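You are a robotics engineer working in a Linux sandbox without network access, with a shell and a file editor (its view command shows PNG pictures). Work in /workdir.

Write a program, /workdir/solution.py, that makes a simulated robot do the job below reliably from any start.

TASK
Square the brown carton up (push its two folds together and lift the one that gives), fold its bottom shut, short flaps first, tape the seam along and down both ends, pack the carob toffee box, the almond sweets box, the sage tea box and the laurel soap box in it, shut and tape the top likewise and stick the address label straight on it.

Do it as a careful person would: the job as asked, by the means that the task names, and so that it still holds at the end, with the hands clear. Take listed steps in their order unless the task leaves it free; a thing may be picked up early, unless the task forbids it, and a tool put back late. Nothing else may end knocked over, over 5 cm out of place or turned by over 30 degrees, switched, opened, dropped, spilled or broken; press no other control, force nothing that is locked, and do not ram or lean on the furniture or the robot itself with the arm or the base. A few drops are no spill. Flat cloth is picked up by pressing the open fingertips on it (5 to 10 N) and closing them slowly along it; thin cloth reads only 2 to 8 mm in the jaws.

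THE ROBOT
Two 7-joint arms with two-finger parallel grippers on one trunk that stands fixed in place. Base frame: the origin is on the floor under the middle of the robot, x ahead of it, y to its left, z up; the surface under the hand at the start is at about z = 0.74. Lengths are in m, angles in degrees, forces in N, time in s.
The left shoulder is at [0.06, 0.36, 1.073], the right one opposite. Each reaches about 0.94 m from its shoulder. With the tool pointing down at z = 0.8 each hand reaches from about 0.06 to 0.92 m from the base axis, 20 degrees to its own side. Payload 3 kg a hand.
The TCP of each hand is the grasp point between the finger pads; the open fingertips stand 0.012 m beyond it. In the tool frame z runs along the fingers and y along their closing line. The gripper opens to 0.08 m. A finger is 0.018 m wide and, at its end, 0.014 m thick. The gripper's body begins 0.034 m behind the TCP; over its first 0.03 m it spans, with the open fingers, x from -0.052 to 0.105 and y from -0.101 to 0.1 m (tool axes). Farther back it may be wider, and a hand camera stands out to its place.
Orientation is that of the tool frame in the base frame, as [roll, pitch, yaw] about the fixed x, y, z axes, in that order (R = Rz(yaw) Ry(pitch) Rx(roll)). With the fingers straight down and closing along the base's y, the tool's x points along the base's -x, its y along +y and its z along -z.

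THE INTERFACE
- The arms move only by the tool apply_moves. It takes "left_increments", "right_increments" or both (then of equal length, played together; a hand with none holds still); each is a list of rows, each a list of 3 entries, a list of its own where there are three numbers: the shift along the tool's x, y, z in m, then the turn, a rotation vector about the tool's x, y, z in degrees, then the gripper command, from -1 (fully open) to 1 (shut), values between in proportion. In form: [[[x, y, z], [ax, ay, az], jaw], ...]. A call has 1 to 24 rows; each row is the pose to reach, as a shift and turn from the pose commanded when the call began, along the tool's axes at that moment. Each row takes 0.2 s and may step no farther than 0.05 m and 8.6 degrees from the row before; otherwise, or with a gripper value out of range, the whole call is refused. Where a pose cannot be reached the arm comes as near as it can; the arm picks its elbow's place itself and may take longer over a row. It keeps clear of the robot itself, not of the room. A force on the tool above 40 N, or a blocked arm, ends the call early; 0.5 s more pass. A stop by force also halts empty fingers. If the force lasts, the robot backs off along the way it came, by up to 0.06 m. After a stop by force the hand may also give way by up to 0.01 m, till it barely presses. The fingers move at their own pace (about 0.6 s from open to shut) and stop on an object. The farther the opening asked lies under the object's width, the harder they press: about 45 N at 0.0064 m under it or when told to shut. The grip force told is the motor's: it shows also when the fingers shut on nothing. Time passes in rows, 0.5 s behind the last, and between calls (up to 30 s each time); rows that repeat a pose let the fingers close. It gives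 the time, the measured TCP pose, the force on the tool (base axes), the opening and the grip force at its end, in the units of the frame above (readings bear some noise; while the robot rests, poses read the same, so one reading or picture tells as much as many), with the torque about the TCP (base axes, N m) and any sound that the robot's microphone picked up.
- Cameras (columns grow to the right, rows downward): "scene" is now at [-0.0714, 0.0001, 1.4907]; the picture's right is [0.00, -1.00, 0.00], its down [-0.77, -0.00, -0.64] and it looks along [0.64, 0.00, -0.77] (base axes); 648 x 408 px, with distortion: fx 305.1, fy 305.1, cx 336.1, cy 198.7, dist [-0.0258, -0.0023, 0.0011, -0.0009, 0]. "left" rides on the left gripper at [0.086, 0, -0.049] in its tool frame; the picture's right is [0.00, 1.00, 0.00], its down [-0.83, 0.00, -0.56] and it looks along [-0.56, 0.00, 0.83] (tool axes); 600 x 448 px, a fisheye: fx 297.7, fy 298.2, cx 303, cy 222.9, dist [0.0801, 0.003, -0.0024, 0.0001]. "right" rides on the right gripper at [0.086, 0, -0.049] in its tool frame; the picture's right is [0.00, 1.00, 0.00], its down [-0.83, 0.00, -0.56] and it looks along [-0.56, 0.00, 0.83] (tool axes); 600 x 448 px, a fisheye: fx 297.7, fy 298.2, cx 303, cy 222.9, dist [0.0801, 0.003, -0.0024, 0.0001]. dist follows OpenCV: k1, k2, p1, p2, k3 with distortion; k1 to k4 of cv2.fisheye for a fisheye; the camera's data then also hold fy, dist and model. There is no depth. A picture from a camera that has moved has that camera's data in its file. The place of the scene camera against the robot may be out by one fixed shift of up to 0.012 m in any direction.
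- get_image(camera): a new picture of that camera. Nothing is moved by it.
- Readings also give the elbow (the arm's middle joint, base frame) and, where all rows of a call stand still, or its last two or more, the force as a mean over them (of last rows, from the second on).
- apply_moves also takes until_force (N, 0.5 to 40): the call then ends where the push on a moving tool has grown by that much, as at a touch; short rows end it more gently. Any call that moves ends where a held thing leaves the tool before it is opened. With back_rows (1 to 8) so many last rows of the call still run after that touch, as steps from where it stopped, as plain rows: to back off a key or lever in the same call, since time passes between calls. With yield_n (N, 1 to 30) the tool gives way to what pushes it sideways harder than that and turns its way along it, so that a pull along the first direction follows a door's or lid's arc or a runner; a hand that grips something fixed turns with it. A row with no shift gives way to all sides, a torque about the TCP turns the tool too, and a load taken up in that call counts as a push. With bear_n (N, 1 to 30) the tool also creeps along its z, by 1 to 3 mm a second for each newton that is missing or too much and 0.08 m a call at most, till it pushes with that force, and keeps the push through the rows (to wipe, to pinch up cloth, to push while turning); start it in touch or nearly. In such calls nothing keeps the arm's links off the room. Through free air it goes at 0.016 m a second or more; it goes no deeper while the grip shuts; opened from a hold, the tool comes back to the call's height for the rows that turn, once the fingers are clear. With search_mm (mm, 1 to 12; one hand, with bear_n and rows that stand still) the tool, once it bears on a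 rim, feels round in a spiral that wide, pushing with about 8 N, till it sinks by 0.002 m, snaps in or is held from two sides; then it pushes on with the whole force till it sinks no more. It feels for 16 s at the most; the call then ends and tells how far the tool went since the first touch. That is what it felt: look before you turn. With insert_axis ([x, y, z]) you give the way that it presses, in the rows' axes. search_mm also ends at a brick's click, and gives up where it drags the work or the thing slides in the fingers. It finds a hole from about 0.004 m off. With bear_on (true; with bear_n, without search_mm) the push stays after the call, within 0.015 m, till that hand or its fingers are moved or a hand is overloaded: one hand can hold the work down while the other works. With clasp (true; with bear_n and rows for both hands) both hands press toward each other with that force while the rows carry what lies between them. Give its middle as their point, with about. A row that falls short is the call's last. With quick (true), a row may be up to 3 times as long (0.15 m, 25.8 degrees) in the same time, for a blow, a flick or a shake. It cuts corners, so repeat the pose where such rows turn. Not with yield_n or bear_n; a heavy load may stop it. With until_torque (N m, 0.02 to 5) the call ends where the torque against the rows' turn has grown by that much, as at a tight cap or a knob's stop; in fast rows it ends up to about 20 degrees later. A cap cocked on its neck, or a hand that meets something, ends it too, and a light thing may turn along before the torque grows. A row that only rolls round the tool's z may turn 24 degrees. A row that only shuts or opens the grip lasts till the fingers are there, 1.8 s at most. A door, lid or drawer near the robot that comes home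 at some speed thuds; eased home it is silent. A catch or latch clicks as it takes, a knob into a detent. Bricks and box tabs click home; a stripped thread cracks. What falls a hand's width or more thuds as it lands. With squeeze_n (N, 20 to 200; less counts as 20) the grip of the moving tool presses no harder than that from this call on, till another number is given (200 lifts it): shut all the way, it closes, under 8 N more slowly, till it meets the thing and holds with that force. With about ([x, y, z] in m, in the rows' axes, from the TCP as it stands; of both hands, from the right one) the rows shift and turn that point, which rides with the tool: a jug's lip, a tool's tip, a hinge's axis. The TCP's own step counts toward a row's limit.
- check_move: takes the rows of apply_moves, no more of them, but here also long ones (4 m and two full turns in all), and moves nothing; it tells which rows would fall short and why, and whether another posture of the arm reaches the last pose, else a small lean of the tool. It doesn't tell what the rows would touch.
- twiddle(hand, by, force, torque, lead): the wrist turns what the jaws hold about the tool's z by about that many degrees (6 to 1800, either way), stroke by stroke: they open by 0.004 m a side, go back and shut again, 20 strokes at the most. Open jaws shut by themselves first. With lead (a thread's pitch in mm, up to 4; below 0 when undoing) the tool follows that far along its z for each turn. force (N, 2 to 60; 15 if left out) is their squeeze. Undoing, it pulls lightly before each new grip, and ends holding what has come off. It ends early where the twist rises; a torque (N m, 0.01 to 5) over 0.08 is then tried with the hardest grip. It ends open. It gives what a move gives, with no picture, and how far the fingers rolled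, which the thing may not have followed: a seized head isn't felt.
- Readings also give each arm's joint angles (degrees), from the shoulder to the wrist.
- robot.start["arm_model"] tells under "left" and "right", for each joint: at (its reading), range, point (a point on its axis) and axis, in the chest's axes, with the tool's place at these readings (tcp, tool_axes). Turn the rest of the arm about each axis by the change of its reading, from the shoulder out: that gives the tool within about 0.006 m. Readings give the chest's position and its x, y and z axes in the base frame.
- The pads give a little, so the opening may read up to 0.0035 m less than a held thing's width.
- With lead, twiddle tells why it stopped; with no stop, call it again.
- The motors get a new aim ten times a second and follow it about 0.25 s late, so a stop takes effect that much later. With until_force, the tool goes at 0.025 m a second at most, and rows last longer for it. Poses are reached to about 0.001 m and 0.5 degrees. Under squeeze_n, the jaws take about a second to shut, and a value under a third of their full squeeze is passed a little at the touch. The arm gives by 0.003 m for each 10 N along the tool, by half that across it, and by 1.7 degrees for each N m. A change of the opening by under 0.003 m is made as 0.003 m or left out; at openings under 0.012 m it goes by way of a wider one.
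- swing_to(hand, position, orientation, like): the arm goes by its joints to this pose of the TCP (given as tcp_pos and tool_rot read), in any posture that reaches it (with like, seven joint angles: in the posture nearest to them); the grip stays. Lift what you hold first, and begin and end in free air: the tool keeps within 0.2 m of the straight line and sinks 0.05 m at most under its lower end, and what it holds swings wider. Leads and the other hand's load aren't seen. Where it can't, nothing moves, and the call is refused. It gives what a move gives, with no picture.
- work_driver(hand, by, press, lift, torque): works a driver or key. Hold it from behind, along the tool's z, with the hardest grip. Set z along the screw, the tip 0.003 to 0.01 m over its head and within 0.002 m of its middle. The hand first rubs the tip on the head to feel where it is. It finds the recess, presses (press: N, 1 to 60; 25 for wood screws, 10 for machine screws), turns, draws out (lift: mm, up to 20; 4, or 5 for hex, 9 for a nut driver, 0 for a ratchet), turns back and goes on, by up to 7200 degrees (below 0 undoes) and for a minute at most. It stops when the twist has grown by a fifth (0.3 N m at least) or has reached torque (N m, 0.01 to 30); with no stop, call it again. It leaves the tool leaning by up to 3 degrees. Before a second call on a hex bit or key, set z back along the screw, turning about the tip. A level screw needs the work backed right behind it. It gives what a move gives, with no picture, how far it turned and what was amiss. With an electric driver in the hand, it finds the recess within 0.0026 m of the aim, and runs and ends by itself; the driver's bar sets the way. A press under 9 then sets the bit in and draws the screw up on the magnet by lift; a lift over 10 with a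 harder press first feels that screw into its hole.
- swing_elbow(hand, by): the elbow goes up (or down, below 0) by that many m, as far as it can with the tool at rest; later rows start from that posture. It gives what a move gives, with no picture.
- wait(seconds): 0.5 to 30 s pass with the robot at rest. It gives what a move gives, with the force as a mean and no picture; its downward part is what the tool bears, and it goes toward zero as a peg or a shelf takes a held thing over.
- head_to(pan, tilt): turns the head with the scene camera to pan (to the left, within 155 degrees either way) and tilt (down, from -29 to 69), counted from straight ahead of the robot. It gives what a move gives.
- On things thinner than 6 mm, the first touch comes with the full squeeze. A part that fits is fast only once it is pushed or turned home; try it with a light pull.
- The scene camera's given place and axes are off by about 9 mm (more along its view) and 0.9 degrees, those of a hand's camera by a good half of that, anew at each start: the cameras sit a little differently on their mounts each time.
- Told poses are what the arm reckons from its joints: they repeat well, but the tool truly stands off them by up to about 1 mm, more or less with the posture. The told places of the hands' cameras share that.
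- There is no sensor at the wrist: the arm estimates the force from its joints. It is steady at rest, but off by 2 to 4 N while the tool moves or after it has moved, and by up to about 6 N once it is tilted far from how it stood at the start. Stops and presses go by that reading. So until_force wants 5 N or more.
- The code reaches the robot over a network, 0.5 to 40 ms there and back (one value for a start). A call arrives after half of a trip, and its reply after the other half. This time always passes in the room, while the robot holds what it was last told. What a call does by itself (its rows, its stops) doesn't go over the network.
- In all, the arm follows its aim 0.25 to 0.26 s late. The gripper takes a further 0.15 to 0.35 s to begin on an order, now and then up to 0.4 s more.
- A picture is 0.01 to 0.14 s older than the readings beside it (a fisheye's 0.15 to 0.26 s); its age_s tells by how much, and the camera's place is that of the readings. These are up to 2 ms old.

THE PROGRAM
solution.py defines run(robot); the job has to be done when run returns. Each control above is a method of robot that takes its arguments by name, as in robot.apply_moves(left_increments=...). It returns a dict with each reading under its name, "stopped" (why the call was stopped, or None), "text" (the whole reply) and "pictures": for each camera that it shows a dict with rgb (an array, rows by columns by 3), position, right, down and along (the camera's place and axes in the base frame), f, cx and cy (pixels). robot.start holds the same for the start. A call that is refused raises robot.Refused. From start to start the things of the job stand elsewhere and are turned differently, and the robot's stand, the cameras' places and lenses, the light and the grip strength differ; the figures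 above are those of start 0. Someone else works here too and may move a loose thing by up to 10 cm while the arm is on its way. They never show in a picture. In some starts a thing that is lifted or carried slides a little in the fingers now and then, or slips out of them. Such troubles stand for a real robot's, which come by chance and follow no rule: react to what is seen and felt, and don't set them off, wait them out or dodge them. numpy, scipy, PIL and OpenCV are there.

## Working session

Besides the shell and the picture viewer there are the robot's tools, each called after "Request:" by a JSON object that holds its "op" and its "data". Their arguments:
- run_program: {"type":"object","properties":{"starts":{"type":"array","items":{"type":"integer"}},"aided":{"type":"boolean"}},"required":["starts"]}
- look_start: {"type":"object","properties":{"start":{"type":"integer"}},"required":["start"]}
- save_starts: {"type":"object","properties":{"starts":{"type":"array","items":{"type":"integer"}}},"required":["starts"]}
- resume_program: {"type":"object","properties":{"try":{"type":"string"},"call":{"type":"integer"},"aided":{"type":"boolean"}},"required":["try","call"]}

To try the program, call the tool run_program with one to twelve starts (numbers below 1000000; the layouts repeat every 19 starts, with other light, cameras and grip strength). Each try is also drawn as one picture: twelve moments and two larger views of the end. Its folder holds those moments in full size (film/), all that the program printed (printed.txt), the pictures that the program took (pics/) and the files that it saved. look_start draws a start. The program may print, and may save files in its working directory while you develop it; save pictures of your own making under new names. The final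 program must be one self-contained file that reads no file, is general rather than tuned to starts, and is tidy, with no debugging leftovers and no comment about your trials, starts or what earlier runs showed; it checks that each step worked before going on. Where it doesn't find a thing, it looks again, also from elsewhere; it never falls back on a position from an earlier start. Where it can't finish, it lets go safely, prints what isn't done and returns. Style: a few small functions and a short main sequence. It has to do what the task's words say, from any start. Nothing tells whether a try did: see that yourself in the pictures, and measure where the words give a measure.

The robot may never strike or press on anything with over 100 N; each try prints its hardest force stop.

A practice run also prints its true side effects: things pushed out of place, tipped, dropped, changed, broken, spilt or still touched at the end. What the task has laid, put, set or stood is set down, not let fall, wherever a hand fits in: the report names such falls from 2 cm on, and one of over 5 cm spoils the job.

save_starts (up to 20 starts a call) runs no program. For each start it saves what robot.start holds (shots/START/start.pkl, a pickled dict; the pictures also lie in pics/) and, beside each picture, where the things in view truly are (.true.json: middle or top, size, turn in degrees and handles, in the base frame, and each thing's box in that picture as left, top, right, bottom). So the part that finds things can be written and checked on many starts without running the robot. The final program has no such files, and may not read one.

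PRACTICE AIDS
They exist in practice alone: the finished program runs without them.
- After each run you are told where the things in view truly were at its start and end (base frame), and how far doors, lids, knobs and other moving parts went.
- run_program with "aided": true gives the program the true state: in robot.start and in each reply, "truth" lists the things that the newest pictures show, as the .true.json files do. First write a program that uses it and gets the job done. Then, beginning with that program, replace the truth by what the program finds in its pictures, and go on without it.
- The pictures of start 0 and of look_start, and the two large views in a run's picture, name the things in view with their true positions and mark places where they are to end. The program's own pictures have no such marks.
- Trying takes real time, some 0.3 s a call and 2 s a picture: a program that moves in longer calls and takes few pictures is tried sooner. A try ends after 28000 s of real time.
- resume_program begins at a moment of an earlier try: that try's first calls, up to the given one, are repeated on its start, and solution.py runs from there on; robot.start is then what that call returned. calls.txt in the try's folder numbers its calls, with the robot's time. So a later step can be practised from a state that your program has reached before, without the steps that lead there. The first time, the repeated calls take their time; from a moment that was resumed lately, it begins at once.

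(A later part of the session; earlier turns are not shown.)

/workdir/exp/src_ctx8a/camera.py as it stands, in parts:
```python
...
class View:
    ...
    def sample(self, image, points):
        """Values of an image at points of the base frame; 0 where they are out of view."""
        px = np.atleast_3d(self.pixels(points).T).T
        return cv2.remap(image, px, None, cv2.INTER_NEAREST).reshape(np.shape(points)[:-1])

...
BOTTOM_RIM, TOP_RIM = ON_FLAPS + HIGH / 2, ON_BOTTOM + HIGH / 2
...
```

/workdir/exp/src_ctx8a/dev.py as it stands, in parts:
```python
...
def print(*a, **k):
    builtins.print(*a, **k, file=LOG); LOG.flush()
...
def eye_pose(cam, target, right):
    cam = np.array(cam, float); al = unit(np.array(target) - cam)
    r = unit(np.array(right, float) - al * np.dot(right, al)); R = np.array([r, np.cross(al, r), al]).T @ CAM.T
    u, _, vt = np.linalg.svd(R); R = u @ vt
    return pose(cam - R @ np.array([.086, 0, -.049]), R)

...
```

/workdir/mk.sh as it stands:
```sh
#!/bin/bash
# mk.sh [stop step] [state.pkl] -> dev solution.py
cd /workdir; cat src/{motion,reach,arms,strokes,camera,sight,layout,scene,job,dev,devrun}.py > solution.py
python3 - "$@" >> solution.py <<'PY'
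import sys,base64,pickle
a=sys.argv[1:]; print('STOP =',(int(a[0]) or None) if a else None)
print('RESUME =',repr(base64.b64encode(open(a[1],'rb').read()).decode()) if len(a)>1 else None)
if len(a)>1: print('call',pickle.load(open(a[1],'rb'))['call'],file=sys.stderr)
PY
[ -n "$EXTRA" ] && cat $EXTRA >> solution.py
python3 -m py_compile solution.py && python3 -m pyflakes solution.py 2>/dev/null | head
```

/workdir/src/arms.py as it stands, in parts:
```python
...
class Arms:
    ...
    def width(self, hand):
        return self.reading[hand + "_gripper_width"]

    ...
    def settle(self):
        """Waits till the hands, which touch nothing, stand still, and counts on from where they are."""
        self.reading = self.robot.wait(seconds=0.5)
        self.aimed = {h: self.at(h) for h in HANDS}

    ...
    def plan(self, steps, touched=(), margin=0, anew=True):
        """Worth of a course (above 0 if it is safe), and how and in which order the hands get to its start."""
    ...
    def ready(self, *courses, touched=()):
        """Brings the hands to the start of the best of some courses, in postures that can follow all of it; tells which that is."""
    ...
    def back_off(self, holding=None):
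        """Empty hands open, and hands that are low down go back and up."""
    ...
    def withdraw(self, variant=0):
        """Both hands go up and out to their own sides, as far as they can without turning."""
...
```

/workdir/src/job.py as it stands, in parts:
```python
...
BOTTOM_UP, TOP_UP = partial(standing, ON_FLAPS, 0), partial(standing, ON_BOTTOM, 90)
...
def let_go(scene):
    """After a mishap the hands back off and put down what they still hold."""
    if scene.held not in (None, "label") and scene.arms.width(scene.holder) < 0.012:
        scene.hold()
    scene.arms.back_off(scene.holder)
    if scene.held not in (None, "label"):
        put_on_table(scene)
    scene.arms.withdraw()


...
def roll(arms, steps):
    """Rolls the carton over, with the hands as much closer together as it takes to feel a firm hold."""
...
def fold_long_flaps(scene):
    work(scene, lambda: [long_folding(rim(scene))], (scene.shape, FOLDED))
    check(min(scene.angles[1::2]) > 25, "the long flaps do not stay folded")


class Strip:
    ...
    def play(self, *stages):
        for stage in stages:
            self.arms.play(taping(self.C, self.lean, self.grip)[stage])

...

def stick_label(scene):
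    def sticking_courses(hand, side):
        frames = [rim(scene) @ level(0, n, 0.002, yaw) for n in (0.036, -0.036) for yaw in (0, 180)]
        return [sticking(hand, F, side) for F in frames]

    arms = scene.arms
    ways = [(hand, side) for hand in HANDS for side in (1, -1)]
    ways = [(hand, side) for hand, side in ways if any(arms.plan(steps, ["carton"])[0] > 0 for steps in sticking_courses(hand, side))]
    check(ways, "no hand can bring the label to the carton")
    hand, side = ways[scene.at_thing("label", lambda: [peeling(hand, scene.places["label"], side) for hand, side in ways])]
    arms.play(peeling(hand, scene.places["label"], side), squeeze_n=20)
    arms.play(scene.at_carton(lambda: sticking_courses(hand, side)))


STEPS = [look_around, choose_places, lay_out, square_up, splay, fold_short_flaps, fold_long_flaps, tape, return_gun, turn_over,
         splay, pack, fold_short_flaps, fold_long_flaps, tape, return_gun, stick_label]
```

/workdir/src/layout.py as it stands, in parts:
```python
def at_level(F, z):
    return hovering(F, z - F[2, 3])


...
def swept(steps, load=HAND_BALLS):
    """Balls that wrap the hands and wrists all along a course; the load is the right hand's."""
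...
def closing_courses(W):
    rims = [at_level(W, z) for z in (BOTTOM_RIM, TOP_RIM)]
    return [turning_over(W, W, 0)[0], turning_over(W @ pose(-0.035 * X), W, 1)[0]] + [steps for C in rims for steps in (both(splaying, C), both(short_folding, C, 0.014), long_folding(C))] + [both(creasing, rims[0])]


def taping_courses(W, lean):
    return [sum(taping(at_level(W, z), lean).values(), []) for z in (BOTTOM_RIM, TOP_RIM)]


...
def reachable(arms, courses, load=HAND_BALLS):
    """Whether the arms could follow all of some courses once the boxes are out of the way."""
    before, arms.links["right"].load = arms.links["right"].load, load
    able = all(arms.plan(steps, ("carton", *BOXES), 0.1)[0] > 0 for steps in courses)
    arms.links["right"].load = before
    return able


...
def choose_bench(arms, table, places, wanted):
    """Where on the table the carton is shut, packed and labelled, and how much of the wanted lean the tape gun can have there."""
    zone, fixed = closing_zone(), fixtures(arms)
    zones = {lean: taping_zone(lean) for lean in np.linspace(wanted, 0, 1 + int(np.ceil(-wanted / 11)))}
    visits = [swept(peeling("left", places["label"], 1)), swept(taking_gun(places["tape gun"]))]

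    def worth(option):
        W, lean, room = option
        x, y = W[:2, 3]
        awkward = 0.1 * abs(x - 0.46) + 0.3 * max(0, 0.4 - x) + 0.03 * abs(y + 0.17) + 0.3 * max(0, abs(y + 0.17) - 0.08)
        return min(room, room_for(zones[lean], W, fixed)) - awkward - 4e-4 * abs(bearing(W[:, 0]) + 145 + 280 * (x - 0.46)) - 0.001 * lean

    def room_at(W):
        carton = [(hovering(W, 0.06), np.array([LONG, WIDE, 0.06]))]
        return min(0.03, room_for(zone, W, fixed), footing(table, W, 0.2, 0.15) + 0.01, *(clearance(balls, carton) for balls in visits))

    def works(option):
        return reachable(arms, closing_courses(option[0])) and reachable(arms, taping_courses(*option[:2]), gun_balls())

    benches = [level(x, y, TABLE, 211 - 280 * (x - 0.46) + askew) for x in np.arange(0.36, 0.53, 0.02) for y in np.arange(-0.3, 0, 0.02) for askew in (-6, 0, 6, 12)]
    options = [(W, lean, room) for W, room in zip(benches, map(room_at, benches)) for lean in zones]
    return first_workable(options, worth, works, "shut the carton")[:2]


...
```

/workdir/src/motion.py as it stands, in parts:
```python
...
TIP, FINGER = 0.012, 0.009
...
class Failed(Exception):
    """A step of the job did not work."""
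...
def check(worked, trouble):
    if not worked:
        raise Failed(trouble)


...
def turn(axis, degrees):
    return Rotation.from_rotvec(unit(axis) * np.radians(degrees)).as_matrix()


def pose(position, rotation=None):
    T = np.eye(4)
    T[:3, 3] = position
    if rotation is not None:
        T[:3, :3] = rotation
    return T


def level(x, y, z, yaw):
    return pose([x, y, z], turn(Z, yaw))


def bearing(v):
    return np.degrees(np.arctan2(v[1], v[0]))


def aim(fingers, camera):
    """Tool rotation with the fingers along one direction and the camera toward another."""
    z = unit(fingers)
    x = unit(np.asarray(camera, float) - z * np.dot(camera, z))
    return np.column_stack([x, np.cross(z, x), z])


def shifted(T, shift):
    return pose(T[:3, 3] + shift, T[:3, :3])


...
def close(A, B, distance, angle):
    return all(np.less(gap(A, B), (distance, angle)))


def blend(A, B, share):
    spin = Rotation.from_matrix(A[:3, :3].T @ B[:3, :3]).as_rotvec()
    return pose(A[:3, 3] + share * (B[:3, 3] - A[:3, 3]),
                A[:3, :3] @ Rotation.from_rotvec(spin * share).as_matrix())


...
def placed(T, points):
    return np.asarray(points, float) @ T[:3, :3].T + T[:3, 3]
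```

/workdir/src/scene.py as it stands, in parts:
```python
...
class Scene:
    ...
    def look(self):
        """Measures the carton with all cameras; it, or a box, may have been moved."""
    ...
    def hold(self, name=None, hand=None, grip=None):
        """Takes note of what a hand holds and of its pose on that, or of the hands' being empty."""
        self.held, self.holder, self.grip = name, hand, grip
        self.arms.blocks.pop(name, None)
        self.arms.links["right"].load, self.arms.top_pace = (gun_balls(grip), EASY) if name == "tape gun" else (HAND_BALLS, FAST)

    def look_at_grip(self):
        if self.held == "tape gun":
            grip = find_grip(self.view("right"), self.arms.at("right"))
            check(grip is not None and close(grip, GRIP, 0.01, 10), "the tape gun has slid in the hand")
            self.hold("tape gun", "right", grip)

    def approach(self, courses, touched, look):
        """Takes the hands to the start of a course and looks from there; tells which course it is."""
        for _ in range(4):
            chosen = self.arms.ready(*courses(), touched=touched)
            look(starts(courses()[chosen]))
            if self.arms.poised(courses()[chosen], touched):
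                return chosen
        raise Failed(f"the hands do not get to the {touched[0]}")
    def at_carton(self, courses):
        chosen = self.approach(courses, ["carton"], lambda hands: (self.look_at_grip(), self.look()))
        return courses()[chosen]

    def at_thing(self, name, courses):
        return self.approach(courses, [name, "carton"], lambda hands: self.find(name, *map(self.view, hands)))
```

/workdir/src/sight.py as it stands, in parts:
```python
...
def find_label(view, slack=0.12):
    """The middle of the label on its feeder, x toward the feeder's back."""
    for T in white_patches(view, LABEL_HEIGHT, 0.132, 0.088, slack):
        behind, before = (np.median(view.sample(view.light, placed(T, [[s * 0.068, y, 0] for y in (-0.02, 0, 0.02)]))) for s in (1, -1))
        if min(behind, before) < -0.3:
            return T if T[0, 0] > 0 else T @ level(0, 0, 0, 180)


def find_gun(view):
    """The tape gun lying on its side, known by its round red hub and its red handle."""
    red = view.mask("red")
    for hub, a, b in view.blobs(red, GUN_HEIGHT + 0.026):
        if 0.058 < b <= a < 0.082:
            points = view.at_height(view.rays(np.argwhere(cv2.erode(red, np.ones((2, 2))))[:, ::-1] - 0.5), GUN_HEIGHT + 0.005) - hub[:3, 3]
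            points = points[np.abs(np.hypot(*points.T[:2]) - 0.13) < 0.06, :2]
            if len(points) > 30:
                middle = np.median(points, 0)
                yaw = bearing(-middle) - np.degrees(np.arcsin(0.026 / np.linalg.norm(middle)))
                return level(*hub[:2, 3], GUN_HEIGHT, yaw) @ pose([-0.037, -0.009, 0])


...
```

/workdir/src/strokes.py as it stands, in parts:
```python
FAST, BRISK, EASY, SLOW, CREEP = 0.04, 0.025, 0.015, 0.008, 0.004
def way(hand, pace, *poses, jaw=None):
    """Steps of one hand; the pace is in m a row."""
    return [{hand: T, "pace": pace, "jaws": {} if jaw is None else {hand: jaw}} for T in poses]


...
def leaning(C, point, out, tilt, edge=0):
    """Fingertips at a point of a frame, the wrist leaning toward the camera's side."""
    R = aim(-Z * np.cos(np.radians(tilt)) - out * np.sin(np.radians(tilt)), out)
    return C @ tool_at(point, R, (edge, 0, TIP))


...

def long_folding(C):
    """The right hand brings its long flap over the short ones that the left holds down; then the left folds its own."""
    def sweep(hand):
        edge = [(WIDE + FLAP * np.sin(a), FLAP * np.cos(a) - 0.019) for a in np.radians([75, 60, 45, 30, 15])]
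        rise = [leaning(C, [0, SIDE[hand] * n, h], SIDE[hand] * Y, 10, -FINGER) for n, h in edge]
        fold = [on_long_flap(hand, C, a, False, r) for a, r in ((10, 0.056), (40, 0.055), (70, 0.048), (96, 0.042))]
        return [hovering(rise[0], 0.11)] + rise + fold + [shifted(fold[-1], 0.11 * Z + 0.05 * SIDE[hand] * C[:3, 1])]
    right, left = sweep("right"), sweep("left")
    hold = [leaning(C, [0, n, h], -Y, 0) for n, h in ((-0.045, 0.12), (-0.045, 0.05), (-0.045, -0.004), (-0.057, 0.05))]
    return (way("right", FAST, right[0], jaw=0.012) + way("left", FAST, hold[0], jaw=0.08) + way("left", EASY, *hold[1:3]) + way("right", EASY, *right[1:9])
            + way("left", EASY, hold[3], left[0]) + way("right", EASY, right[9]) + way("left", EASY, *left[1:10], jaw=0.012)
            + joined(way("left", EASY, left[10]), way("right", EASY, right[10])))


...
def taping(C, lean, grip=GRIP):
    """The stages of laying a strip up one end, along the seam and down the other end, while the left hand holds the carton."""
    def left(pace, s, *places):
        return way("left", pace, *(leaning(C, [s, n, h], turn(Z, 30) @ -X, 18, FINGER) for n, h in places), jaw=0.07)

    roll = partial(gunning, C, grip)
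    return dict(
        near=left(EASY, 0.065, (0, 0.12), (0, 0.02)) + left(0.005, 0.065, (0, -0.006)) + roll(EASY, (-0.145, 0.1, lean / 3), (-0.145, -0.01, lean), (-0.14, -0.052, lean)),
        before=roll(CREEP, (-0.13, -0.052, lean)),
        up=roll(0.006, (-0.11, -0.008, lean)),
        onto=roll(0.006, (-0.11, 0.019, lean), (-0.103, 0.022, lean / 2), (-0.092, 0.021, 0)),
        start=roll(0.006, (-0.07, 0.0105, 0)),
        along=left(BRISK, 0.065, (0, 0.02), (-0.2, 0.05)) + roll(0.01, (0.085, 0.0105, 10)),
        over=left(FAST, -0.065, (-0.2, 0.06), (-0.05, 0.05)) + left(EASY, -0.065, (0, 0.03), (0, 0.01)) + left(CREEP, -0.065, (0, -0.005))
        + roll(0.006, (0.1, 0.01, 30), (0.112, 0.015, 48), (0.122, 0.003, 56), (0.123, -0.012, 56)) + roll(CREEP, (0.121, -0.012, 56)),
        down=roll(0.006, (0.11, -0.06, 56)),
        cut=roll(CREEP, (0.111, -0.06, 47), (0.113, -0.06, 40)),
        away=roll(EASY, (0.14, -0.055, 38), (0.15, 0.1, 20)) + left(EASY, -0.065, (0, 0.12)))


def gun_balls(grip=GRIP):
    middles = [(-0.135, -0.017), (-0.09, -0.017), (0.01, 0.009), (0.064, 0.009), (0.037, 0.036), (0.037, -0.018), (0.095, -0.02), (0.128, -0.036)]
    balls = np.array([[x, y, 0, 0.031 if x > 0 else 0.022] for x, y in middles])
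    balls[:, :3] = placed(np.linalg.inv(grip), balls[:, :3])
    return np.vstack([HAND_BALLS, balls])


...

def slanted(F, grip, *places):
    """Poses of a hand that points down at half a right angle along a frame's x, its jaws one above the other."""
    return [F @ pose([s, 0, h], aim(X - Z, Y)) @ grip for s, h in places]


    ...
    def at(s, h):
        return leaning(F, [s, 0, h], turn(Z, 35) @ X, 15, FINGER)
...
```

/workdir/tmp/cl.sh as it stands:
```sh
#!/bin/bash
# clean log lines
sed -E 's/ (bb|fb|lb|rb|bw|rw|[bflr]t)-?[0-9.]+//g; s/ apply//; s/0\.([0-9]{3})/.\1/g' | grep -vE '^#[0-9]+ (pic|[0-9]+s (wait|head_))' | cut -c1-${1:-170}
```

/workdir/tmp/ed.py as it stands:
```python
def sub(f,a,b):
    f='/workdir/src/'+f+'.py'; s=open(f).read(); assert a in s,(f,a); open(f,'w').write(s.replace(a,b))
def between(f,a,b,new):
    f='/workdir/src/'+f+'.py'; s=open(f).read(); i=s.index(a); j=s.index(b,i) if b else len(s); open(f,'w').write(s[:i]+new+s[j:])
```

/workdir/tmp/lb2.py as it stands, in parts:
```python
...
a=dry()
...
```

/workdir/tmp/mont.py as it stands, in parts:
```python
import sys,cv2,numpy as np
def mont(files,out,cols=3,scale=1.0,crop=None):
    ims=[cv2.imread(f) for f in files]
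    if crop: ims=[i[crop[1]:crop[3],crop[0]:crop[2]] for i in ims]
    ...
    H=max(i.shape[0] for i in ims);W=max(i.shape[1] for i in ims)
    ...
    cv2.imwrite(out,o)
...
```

```bash
cd /workdir && python3 - <<'E'
exec(open('/workdir/tmp/ed.py').read())
between('strokes','def slanted(',None,'''LABEL_GRIPS = [level(0, 0, 0, roll) for roll in (0, 180)]


def slanted(F, grip, *places):
    """Poses of a hand that points down at half a right angle along a frame's x, its jaws one above the other."""
    return [F @ pose([s, 0, h], aim(X - Z, Y)) @ grip for s, h in places]


def peeling(L, grip):
    """The left hand takes the label by the end that juts out from the feeder and draws it off."""
    poses = slanted(L, grip, (-0.11, 0.1), (-0.08, 0.03), (-0.049, 0.0145), (-0.085, 0.06), (-0.105, 0.15))
    return (way("left", FAST, poses[0], jaw=0.05) + way("left", EASY, poses[1]) + way("left", 0.006, poses[2])
            + way("left", CREEP, *poses[2:4], jaw=0) + way("left", SLOW, poses[4]))


def sticking(F, grip):
    """The left hand trails the label onto a frame; the right presses its far end down, then the rest of it."""
    def tips(s, h):
        return leaning(F, [s, 0, h], turn(Z, 35) @ X, 15, FINGER)

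    def dab(s):
        return way("right", EASY, tips(s, 0.02), jaw=0.03) + way("right", CREEP, tips(s, -0.004)) + way("right", EASY, tips(s, 0.02))

    poses = slanted(F, grip, (-0.016, 0.125), (-0.016, 0.098), (-0.034, 0.069), (-0.046, 0.045), (-0.049, 0.03), (-0.078, 0.027), (-0.088, 0.06))
    return (way("left", EASY, poses[0]) + way("right", FAST, tips(0.1, 0.13), jaw=0.08) + way("left", SLOW, *poses[1:5]) + dab(0.04)[:2]
            + way("left", CREEP, *poses[4:6], jaw=0.014) + way("left", BRISK, poses[6], shifted(poses[6], 0.17 * Y + 0.12 * Z))
            + dab(0.04)[2:] + dab(0) + dab(-0.04) + way("right", BRISK, tips(0.04, 0.13), jaw=0.08))


def label_spots(C):
    return [at_level(C, TOP_RIM) @ pose([0, n, 0.002]) for n in (0.036, -0.036)]
''')
sub('sight','def find_gun(view):','''def match_label(view, near):
    """The pose near another at which the label's rim shows best, white within and darker without."""
    def rim(out):
        return ([[x, g * (0.038 + out), 0] for x in np.linspace(-0.03, 0.05, 9) for g in (1, -1)]
                + [[0.057 + out, y, 0] for y in np.linspace(-0.03, 0.03, 9)])

    shifts = np.arange(-0.021, 0.022, 0.003)
    tries = [near @ level(x, y, 0, yaw) for x in shifts for y in shifts for yaw in range(-24, 25, 2)]
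    inner, outer = (view.sample(view.light, np.array([placed(T, rim(out)) for T in tries])) for out in (-0.002, 0.002))
    shown = np.clip((inner - outer) / 0.3, 0, 1).mean(1)
    best = [T for T, share in zip(tries, shown) if share > max(0.6, shown.max() - 0.03)]
    return reduce(lambda mean, k: blend(mean, best[k], 1 / (k + 1)), range(len(best)), near) if best else None


def find_label_grip(view, tool, grip):
    """The turn and shift of the hand with which the label in it hangs true; it may have slid."""
    usual = tool @ np.linalg.inv(grip)
    hanging = level(*usual[:3, 3], bearing(usual[:, 2])) @ pose([0.034, 0, -0.048], turn(Y, 57))
    found = match_label(view, hanging)
    if found is not None:
        off = np.linalg.inv(hanging) @ found
        return np.linalg.inv(usual) @ hanging @ np.linalg.inv(level(0, off[1, 3], 0, bearing(off[:, 0]))) @ np.linalg.inv(hanging) @ tool


def find_gun(view):''')
sub('layout','visits = [swept(peeling("left", places["label"], 1)), swept','visits = [swept(peeling(places["label"], LABEL_GRIPS[0])), swept')
sub('layout','''        return reachable(arms, closing_courses(option[0])) and reachable(arms, taping_courses(*option[:2]), gun_balls())
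''','''        W, lean, _ = option
        return (reachable(arms, closing_courses(W)) and reachable(arms, taping_courses(W, lean), gun_balls())
                and any(reachable(arms, [sticking(F, grip)]) for F in label_spots(W) for grip in LABEL_GRIPS))
''')
sub('scene','''            self.hold("tape gun", "right", grip)
''','''            self.hold("tape gun", "right", grip)
        elif self.held == "address label":
            grip = find_label_grip(self.view("right"), self.arms.at("left"), self.grip)
            if grip is not None:
                self.grip = grip
            elif find_label(self.view("scene")) is not None:
                self.hold()
                raise Failed("the label has stayed on its feeder")
''')
sub('job','''    if scene.held not in (None, "label") and scene.arms.width(scene.holder) < 0.012:
        scene.hold()
    scene.arms.back_off(scene.holder)
    if scene.held not in (None, "label"):
''','''    if scene.held in scene.homes and scene.arms.width(scene.holder) < 0.012:
        scene.hold()
    scene.arms.back_off(scene.holder)
    if scene.held in scene.homes:
''')
between('job','def stick_label(scene):','STEPS = ','''def take_label(scene):
    arms = scene.arms
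    grips = [grip for grip in LABEL_GRIPS if any(arms.plan(sticking(F, grip), ["carton"])[0] > 0 for F in label_spots(scene.carton))]
    check(grips, "the hands cannot bring the label to the carton")
    grip = grips[scene.at_thing("label", lambda: [peeling(scene.places["label"], grip) for grip in grips])]
    arms.play(peeling(scene.places["label"], grip), squeeze_n=20)
    scene.hold("address label", "left", grip)


def stick_label(scene):
    if not scene.held:
        take_label(scene)
    steps = scene.at_carton(lambda: [sticking(F, scene.grip) for F in label_spots(scene.carton)])
    scene.arms.play(steps)
    scene.hold()
    scene.arms.settle()
    scene.look()
    view = scene.view("right")
    found = [(F, match_label(view, F)) for F in label_spots(scene.carton)]
    check(any(L is not None and close(L, F, 0.025, 6) for F, L in found), "the label does not sit straight on the carton")


''')
sub('strokes','def long_folding(C):','def long_folding(C, last=96):')
sub('strokes','(70, 0.048), (96, 0.042))','(70, 0.048), (last, 0.042))')
sub('job','[long_folding(rim(scene))]','[long_folding(rim(scene), 96 if scene.shape is BOTTOM_UP else 91)]')
E
head -7 src/motion.py; d=runs/072_start5; awk '/STEP 13/,/STEP 15/' $d/log.txt | grep '^#\|STEP\|FAIL' | grep -v pic | tmp/cl.sh 150 | cut -c1-130 | awk 'NR<=22 || (NR>45 && NR<100)'
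```

```text
from functools import partial
from itertools import chain, groupby

import cv2
import numpy as np
from scipy.spatial.transform import Rotation

STEP 13 fold_long_flaps call 153 t 837.2
#154 842s R[.512 -.306 .954] F[-2.2 -0.2 -0.6] w30 lw87.5
#155 845s L[.389 -.141 .966] F[-1.1 -0.4 0.2] w30 lw87.5
#160 848s R[.513 -.305 .953] F[-1.8 -0.2 -0.7] w12 lw87.5
#161 849s L[.391 -.140 .965] F[-1.3 -0.4 0.7] w80 lw87.5
#162 855s L[.391 -.140 .843] F[-1.6 0.8 6.1] w79 R[.487 -.270 .894] F[-0.5 -3.0 1.1] w12 lw87.5
#163 860s L[.322 -.047 .953] F[0.8 0.5 0.6] w80 R[.437 -.203 .850] F[-1.6 2.5 13.6] w12 lw87.5
#164 865s L[.399 -.151 .850] F[-2.5 1.2 4.5] w12 lw87.5 stopped in row 24 (left hand): the force on the tool passed its limit at 4
  FAILED a move was stopped (stopped in row 24 (left hand): the force on the tool passed its limit at 49 N (the readings are from 
#165 869s L[.396 -.147 .957] F[-0.5 0.2 0.6] w30 lw87.5
#166 873s R[.448 -.220 .953] F[-0.5 0.1 -1.7] w30 lw87.5
#168 878s L[.520 .401 1.137] F[0.5 -0.2 1.2] w30 lw87.5
#169 881s R[.519 -.400 1.137] F[-0.2 -1.2 -0.1] w30 lw87.5
#170 883s R[.521 -.399 1.137] F[-0.2 -1.3 0.2] w30 lw87.5
#171 885s swing R[.512 -.305 1.137] F[-0.5 -2.1 0.7] w30 lw87.5
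#172 886s R[.514 -.305 .954] F[-2.3 -0.8 0.6] w30 lw87.5
#173 890s L[.390 -.141 .965] F[1.1 0.3 1.0] w30 lw87.5
#178 893s R[.505 -.306 .953] F[-0.4 -0.4 0.2] w12 lw87.5
#179 894s L[.385 -.140 .965] F[0.4 -0.9 0.3] w80 lw87.5
#180 900s L[.386 -.141 .847] F[0.8 -1.8 12.2] w80 R[.479 -.271 .893] F[-1.1 -0.8 -0.4] w12 lw87.5
#181 904s L[.317 -.046 .954] F[0.3 -0.5 1.2] w80 R[.431 -.204 .850] F[-3.8 1.2 14.8] w12 lw87.5
#182 910s L[.393 -.153 .848] F[-3.5 6.6 9.8] w12 lw87.5
#216 959s R[.562 -.069 .949] F[-0.3 -0.9 -4.0] w22 lw87.5
#217 960s R[.560 -.070 .949] F[-0.1 -0.8 -4.2] w22 lw87.5
#218 960s R[.560 -.071 .949] F[1.2 0.8 -3.8] w22 lw87.5
#219 961s R[.558 -.072 .949] F[2.9 2.5 -3.4] w22 lw87.5 heard: rip
#220 962s R[.557 -.073 .949] F[3.4 2.7 -4.0] w22 lw87.5
#221 963s R[.555 -.074 .949] F[3.7 2.6 -3.9] w22 lw87.5
#222 963s R[.553 -.075 .949] F[3.8 3.0 -3.6] w22 lw87.5
#223 966s R[.553 -.075 .993] F[2.0 1.5 -3.8] w22 lw87.5 heard: rip, snap, rip
#224 966s R[.554 -.076 .997] F[1.3 1.2 -4.8] w22 lw87.5
#225 967s R[.553 -.075 1.001] F[2.6 1.5 -4.8] w22 lw87.5
#226 968s R[.554 -.076 1.005] F[1.7 1.0 -4.4] w22 lw87.5
#227 969s R[.553 -.075 1.009] F[0.7 0.3 -3.2] w22 lw87.5
#228 970s R[.553 -.075 1.013] F[0.7 -0.7 -3.3] w22 lw87.5 heard: rip
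#229 973s R[.512 -.106 1.028] F[-1.2 0.1 -4.7] w22 lw87.5
#230 974s R[.512 -.106 1.028] F[-0.6 0.6 1.6] w22 lw87.5
#231 974s R[.512 -.105 1.028] F[-0.2 0.5 4.6] w22 lw87.5
#232 976s R[.494 -.118 1.028] F[0.6 0.0 6.1] w22 lw87.5 heard: rip
#233 979s L[.236 -.056 .896] F[-0.9 -0.4 1.3] w70 lw87.5
#234 984s R[.342 -.228 1.031] F[-0.8 0.4 14.2] w22 lw87.5 heard: rip, rip, rip, rip
#235 988s L[.428 -.100 .896] F[0.5 -0.7 1.7] w70 lw87.5
#236 990s L[.457 -.141 .857] F[0.3 -0.6 1.6] w70
#237 991s L[.459 -.141 .849] F[-3.7 2.5 15.9] w70
#238 996s R[.236 -.304 .996] F[0.5 -1.0 -2.8] w22
#239 999s R[.204 -.327 .949] F[0.2 -1.8 -2.8] w22
#240 1000s R[.205 -.327 .948] F[0.1 -1.7 -2.9] w22
#241 1001s R[.207 -.326 .948] F[-0.1 -1.5 -2.9] w22
#242 1002s R[.209 -.324 .949] F[0.1 -1.4 -2.5] w22
#243 1002s R[.210 -.324 .949] F[-0.1 -1.8 -2.6] w22
#244 1003s R[.212 -.322 .949] F[0.0 -1.4 -3.0] w22
#245 1004s R[.214 -.321 .948] F[-0.6 -1.6 -2.6] w22
#246 1004s R[.214 -.320 .948] F[-1.3 -2.7 -2.5] w22 heard: rip
#247 1005s R[.216 -.319 .949] F[-3.5 -3.5 -3.1] w22
#248 1006s R[.217 -.318 .948] F[-3.3 -4.4 -2.4] w22 heard: rip
#249 1007s R[.219 -.317 .949] F[-3.7 -4.4 -2.7] w22
#250 1007s R[.220 -.316 .948] F[-3.2 -4.0 -3.2] w23
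#251 1010s R[.221 -.316 .900] F[-4.5 -2.1 -3.3] w23 heard: snap, rip
#252 1013s R[.250 -.295 .933] F[-8.7 -7.1 -1.2] w23 heard: rip
#253 1016s R[.271 -.281 1.114] F[-1.3 -1.5 -3.4] w22 heard: snap
#254 1019s L[.466 -.136 .967] F[-1.2 -1.1 1.9] w70 lw87.4
STEP 15 return_gun call 258 t 1019.6
```

```bash
cd /workdir && for d in runs/06[0-9]_* runs/07*; do s=$(grep -c "rip" $d/log.txt 2>/dev/null); [ "$s" -gt 0 ] 2>/dev/null && echo "$d $(grep -o 'lean [-0-9]* of' $d/log.txt | head -1) $(grep 'heard' $d/log.txt | grep 'rip\|snap' | sed -E 's/^#([0-9]+).*R\[[-0-9. ]* ([0-9.]+)\] F.*heard: (.*)/\2:\3/; s/rip/r/g; s/snap/SNAP/g; s/, //g; s/^0//' | tr '\n' ' ')"; done | cut -c1-230; grep -n "heard" runs/072_start5/calls.txt | head -3; python3 - <<'E'
import pickle
log=pickle.load(open('/workdir/runs/072_start5/log.pkl','rb'))
print([ (n,o.get('heard')) for n,name,o in log if o.get('heard')])
E
```

```text
runs/060_start0  1.103:rr #271 461s apply L[0.316 -0.089 0.970] F[0.8 -0.1 -0.8] w65 bb90.3 bw92.6 fb90.3 ft0.6 lb90.0 lw87.4 rb90.0 rw87.4 heard: r 1.103:rrrr .974:rr 1.004:r 
runs/060_start13  1.036:r 1.097:r #280 468s apply L[0.291 -0.051 0.971] F[0.5 -1.7 -1.9] w64 bb87.5 bw90.1 fb87.3 ft2.0 lb89.5 lw89.9 rb89.5 rw89.9 heard: r 1.098:rrrr .970:SNAP 
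runs/062_start0  
runs/064_start3 lean -11 of 1.069:r 1.104:r 1.104:r 1.107:rrr 1.022:r .974:r 1.189:SNAP 
runs/067_start0 lean -32 of 
runs/067_start10 lean -32 of 1.034:r 1.099:r 1.100:r 1.103:rrr 1.020:r .973:r 1.004:SNAP 
runs/067_start13 lean -32 of 1.033:r 1.046:r 1.095:r 1.095:r 1.098:rrr 1.020:r 1.020:r .972:r 1.002:SNAP 
runs/067_start2 lean -11 of 1.067:r 1.084:r 1.100:r 1.100:r 1.103:rrr 1.022:r .975:r 1.187:SNAP 
runs/067_start4 lean -4 of 1.073:r 1.087:r 1.096:r 1.096:r 1.099:rrr 1.020:r .972:r 1.003:SNAP 
runs/067_start5 lean -11 of 1.067:rr 1.101:r 1.102:r 1.104:rrr 1.024:r 1.024:r 1.008:SNAP 
runs/067_start7 lean -15 of 1.063:r 1.080:r 1.099:r 1.099:r 1.102:rrr 1.019:r 1.019:r .971:r 1.003:SNAP 
runs/072_start5  .949:r .993:rSNAPr 1.013:r 1.028:r 1.031:rrrr .948:r .948:r .900:SNAPr .933:r 1.114:SNAP 
[(219, 'rip'), (223, 'rip, snap, rip'), (228, 'rip'), (232, 'rip'), (234, 'rip, rip, rip, rip'), (246, 'rip'), (248, 'rip'), (251, 'snap, rip'), (252, 'rip'), (253, 'snap')]
```

```bash
cd /workdir && python3 - <<'E'
exec(open('/workdir/tmp/ed.py').read())
sub('motion','from functools import partial','from functools import partial, reduce')
E
head -3 runs/072_start5/calls.txt | cut -c1-200; tail -2 runs/072_start5/calls.txt | cut -c1-200; grep STEP runs/072_start5/log.txt; python3 tmp/mont.py 3 0.75 runs/072_start5/pics/{609_right,610_left,611_right,663_left,664_right,674_right}.png
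```

```text
1 1.0 s wait
2 4.4 s apply_moves
3 6.1 s apply_moves
647 1122.6 s get_image
648 1122.6 s get_image
STEP 9 turn_over call 1 t 592.1
STEP 10 splay call 42 t 660.5
STEP 11 pack call 54 t 673.3
STEP 12 fold_short_flaps call 137 t 815.0
STEP 13 fold_long_flaps call 153 t 837.2
STEP 14 tape call 187 t 913.1
STEP 15 return_gun call 258 t 1019.6
STEP 16 stick_label call 267 t 1037.4
```

View /workdir/tmp/a.jpg

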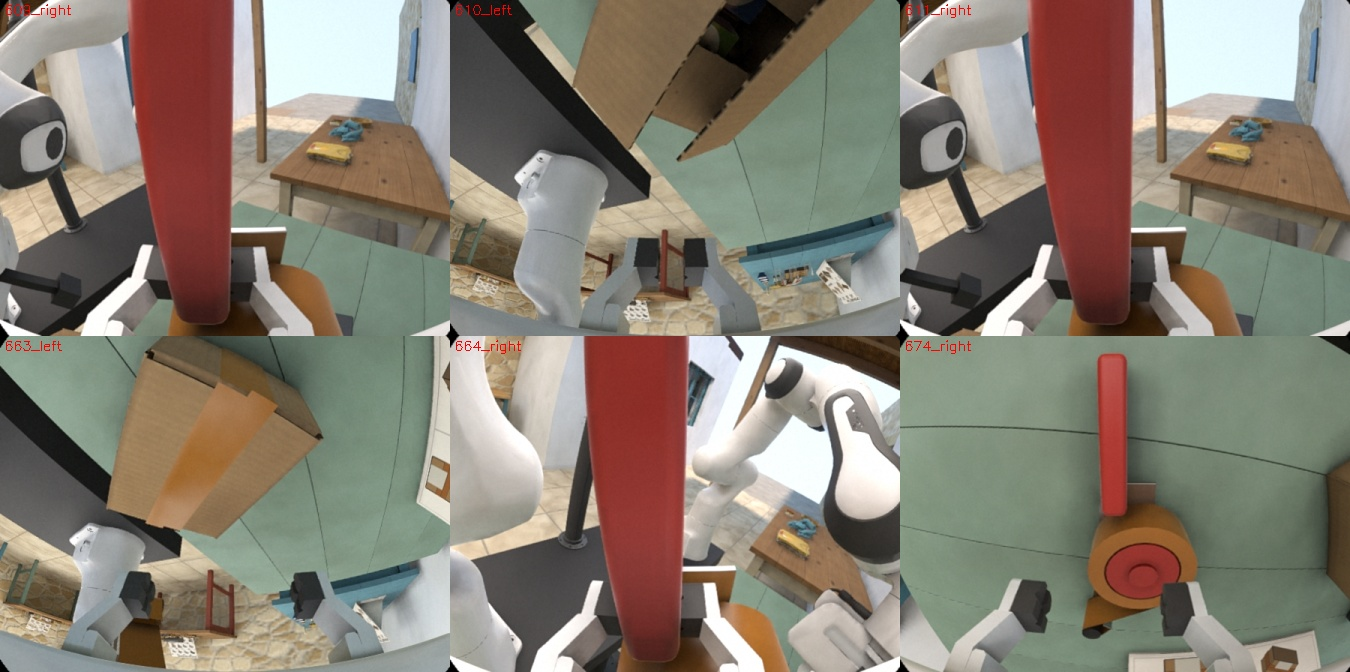

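```bash
cd /workdir && python3 - <<'E'
import cv2
im=cv2.imread('/workdir/runs/072_start5/pics/663_left.png')[0:290,110:460]
cv2.imwrite('/workdir/tmp/a.jpg',cv2.resize(im,None,fx=3,fy=3,interpolation=cv2.INTER_CUBIC))
E
cat > tmp/x3.py <<'E'
def inspect(scene):
    arms=scene.arms; C=rim(scene); arms.withdraw()
    for hand,g in (('left',-1),('right',1)):
        for n,d in ((0.0,0.13),(0.1,0.09),(-.1,.09)):
            for right in (Y,-Y):
                T=eye_pose(placed(C,[g*(0.104+d),n,0.07]),placed(C,[g*.104,0,-.03]),C[:3,:3]@right)
                st=way(hand,FAST,T)
                if arms.plan(st)[0]>0 and T[2,3]>.8:
                    arms.ready(st); scene.view(hand); break
        arms.withdraw()
STEPS.append(inspect)
E
EXTRA=tmp/x3.py ./mk.sh 0 runs/072_start5/state16.pkl; sed -n 629,631p runs/072_start5/calls.txt
```

```text
629 1037.4 s wait
630 1037.4 s get_image
631 1055.3 s apply_movescall 267
```

View /workdir/tmp/a.jpg

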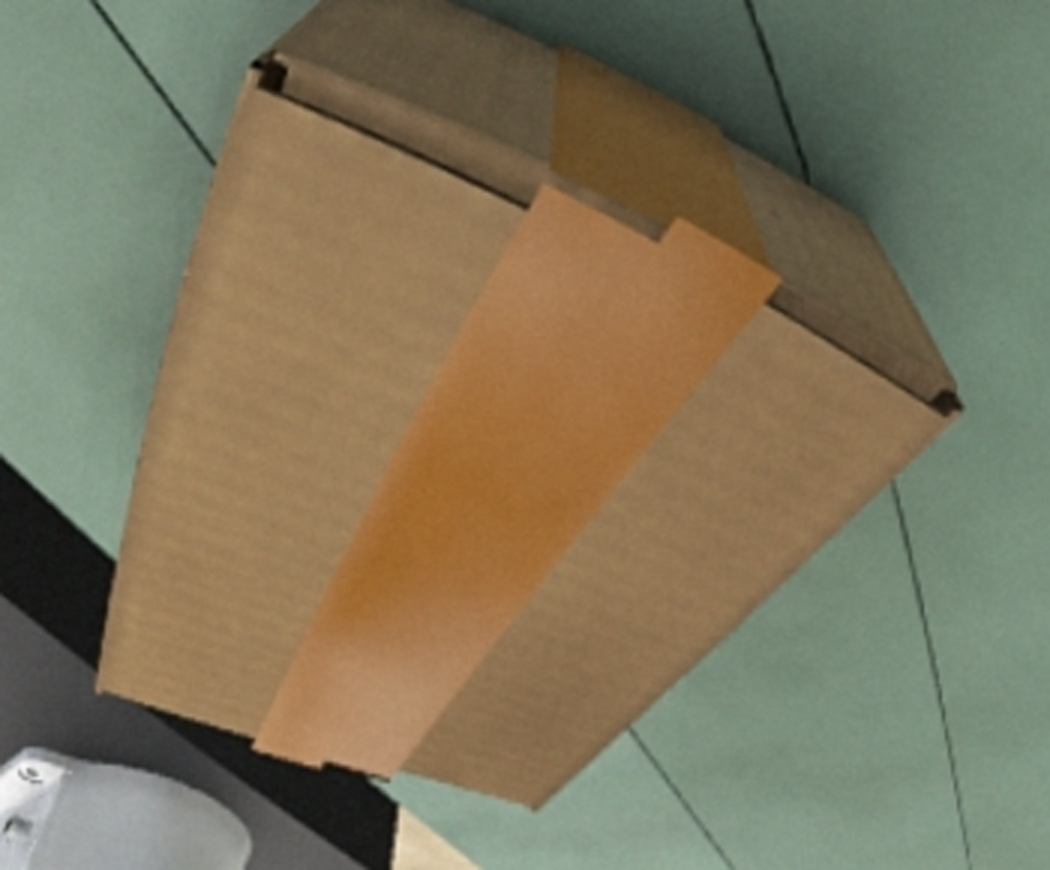

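```bash
cd /workdir && python3 - <<'E'
exec(open('/workdir/tmp/ed.py').read())
sub('strokes','(-0.145, -0.01, lean), (-0.14, -0.052, lean)),','(-0.145, -0.01, lean), (-0.14, -tail, lean)),')
sub('strokes','roll(CREEP, (-0.13, -0.052, lean))','roll(CREEP, (-0.13, -tail, lean))')
sub('strokes','down=roll(0.006, (0.11, -0.06, 56)),','down=roll(0.006, (0.11, -tail, 56)),')
sub('strokes','(0.111, -0.06, 47), (0.113, -0.06, 40)','(0.111, -tail, 47), (0.113, -tail, 40)')
sub('strokes','(0.14, -0.055, 38)','(0.14, -tail, 38)')
sub('strokes','    roll = partial(gunning, C, grip)\n','    roll, tail = partial(gunning, C, grip), 0.04 if C[2, 3] < 0.87 else 0.056\n')
E
EXTRA=tmp/x3.py ./mk.sh 0 runs/072_start5/state14.pkl; sed -n 549,551p runs/072_start5/calls.txt
```

```text
549 913.2 s get_image
550 913.3 s get_image
551 919.5 s apply_movescall 187
```

Request:
{"op": "resume_program", "data": {"try": "072_start5", "call": 550, "aided": true}}

```text
start 5: the program ran to its end; ended at 1238 s after 198 calls; force stops 1, the hardest at 49 N; side effects: none; picture: runs/073_start5/film.png
truly, at the start (base frame, m): brown carton middle [0.362, -0.209, 0.742], turned -68.0 degrees; carob toffee box middle [0.306, 0.054, 0.756], turned 44.0 degrees; brown carton inside top [0.326, -0.223, 0.818], turned -68.0 degrees; almond sweets box middle [0.49, 0.23, 0.758], turned 71.0 degrees; sage tea box middle [0.429, -0.015, 0.76], turned 95.0 degrees; laurel soap box middle [0.456, 0.093, 0.755], turned 122.0 degrees; address label middle [0.593, 0.069, 0.815], turned -79.0 degrees; label feeder middle [0.619, 0.074, 0.777], turned -79.0 degrees; brown carton back top flap middle [0.496, -0.316, 0.751], turned to 0.0 degrees (shut 90.0, open 0.0); brown carton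 back wall middle [0.419, -0.348, 0.751], turned to 178.0 degrees (shut 90.0, open 0.0); brown carton front top flap middle [0.44, -0.177, 0.742], turned to 0.0 degrees (shut 90.0, open 0.0); brown carton left top flap middle [0.427, -0.155, 0.748], turned to 0.0 degrees (shut 90.0, open 0.0); brown carton left wall middle [0.353, -0.185, 0.748], turned to 2.0 degrees (shut 90.0, open 0.0); brown carton back bottom flap middle [0.341, -0.379, 0.751], turned to 0.0 degrees (shut 90.0, open 0.0); red tape gun middle [0.459, -0.529, 0.769], turned 6.0 degrees; brown carton front bottom flap middle [0.285, -0.24, 0.742], turned to 0.0 degrees (shut 90.0, open 0.0)
truly, at the end (base frame, m): brown carton middle [0.364, -0.114, 0.787], turned 36.0 degrees; brown carton inside top [0.409, -0.176, 0.748], turned 36.0 degrees; address label middle [0.393, -0.143, 0.835], turned 126.0 degrees; brown carton back top flap middle [0.437, -0.203, 0.833], turned to 90.3 degrees (shut 90.0, open 0.0); red tape gun middle [0.463, -0.53, 0.769], turned 7.0 degrees; brown carton back wall middle [0.459, -0.234, 0.787], turned to 92.5 degrees (shut 90.0, open 0.0); brown carton left top flap middle [0.359, -0.21, 0.829], turned to 90.0 degrees (shut 90.0, open 0.0); brown carton right top flap middle [0.464, -0.138, 0.829], turned to 90.0 degrees (shut 90.0, open 0.0); brown carton front top flap middle [0.386, -0.145, 0.833], turned to 90.3 degrees (shut 90.0, open 0.0); brown carton left wall middle [0.329, -0.234, 0.787], turned to 87.5 degrees (shut 90.0, open 0.0)
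truly, parts that move: brown carton back top flap turns from 90 (shut) to 0 (open) degrees: 0 at the start, -66.1 to 90.3 on the way, 90.3 at the end; brown carton back wall turns from 90 (shut) to 0 (open) degrees: 178 at the start, 92.5 to 178 on the way, 92.5 at the end; brown carton front top flap turns from 90 (shut) to 0 (open) degrees: 0 at the start, -63.3 to 90.3 on the way, 90.3 at the end; brown carton left top flap turns from 90 (shut) to 0 (open) degrees: 0 at the start, 0 to 96.3 on the way, 90 at the end; brown carton left wall turns from 90 (shut) to 0 (open) degrees: 2 at the start, 2 to 87.5 on the way, 87.5 at the end; brown carton back bottom flap turns from 90 (shut) to 0 (open) degrees: 0 at the start, 0 to 90.3 on the way, 90 at the end; brown carton front bottom flap turns from 90 (shut) to 0 (open) degrees: 0 at the start, 0 to 90.3 on the way, 90 at the end; brown carton left bottom flap turns from 90 (shut) to 0 (open) degrees: 90 at the start, 89.7 to 90 on the way, 89.7 at the end
DONE ['the arms find no way to their next place', 'the arms find no way to their next place']
```

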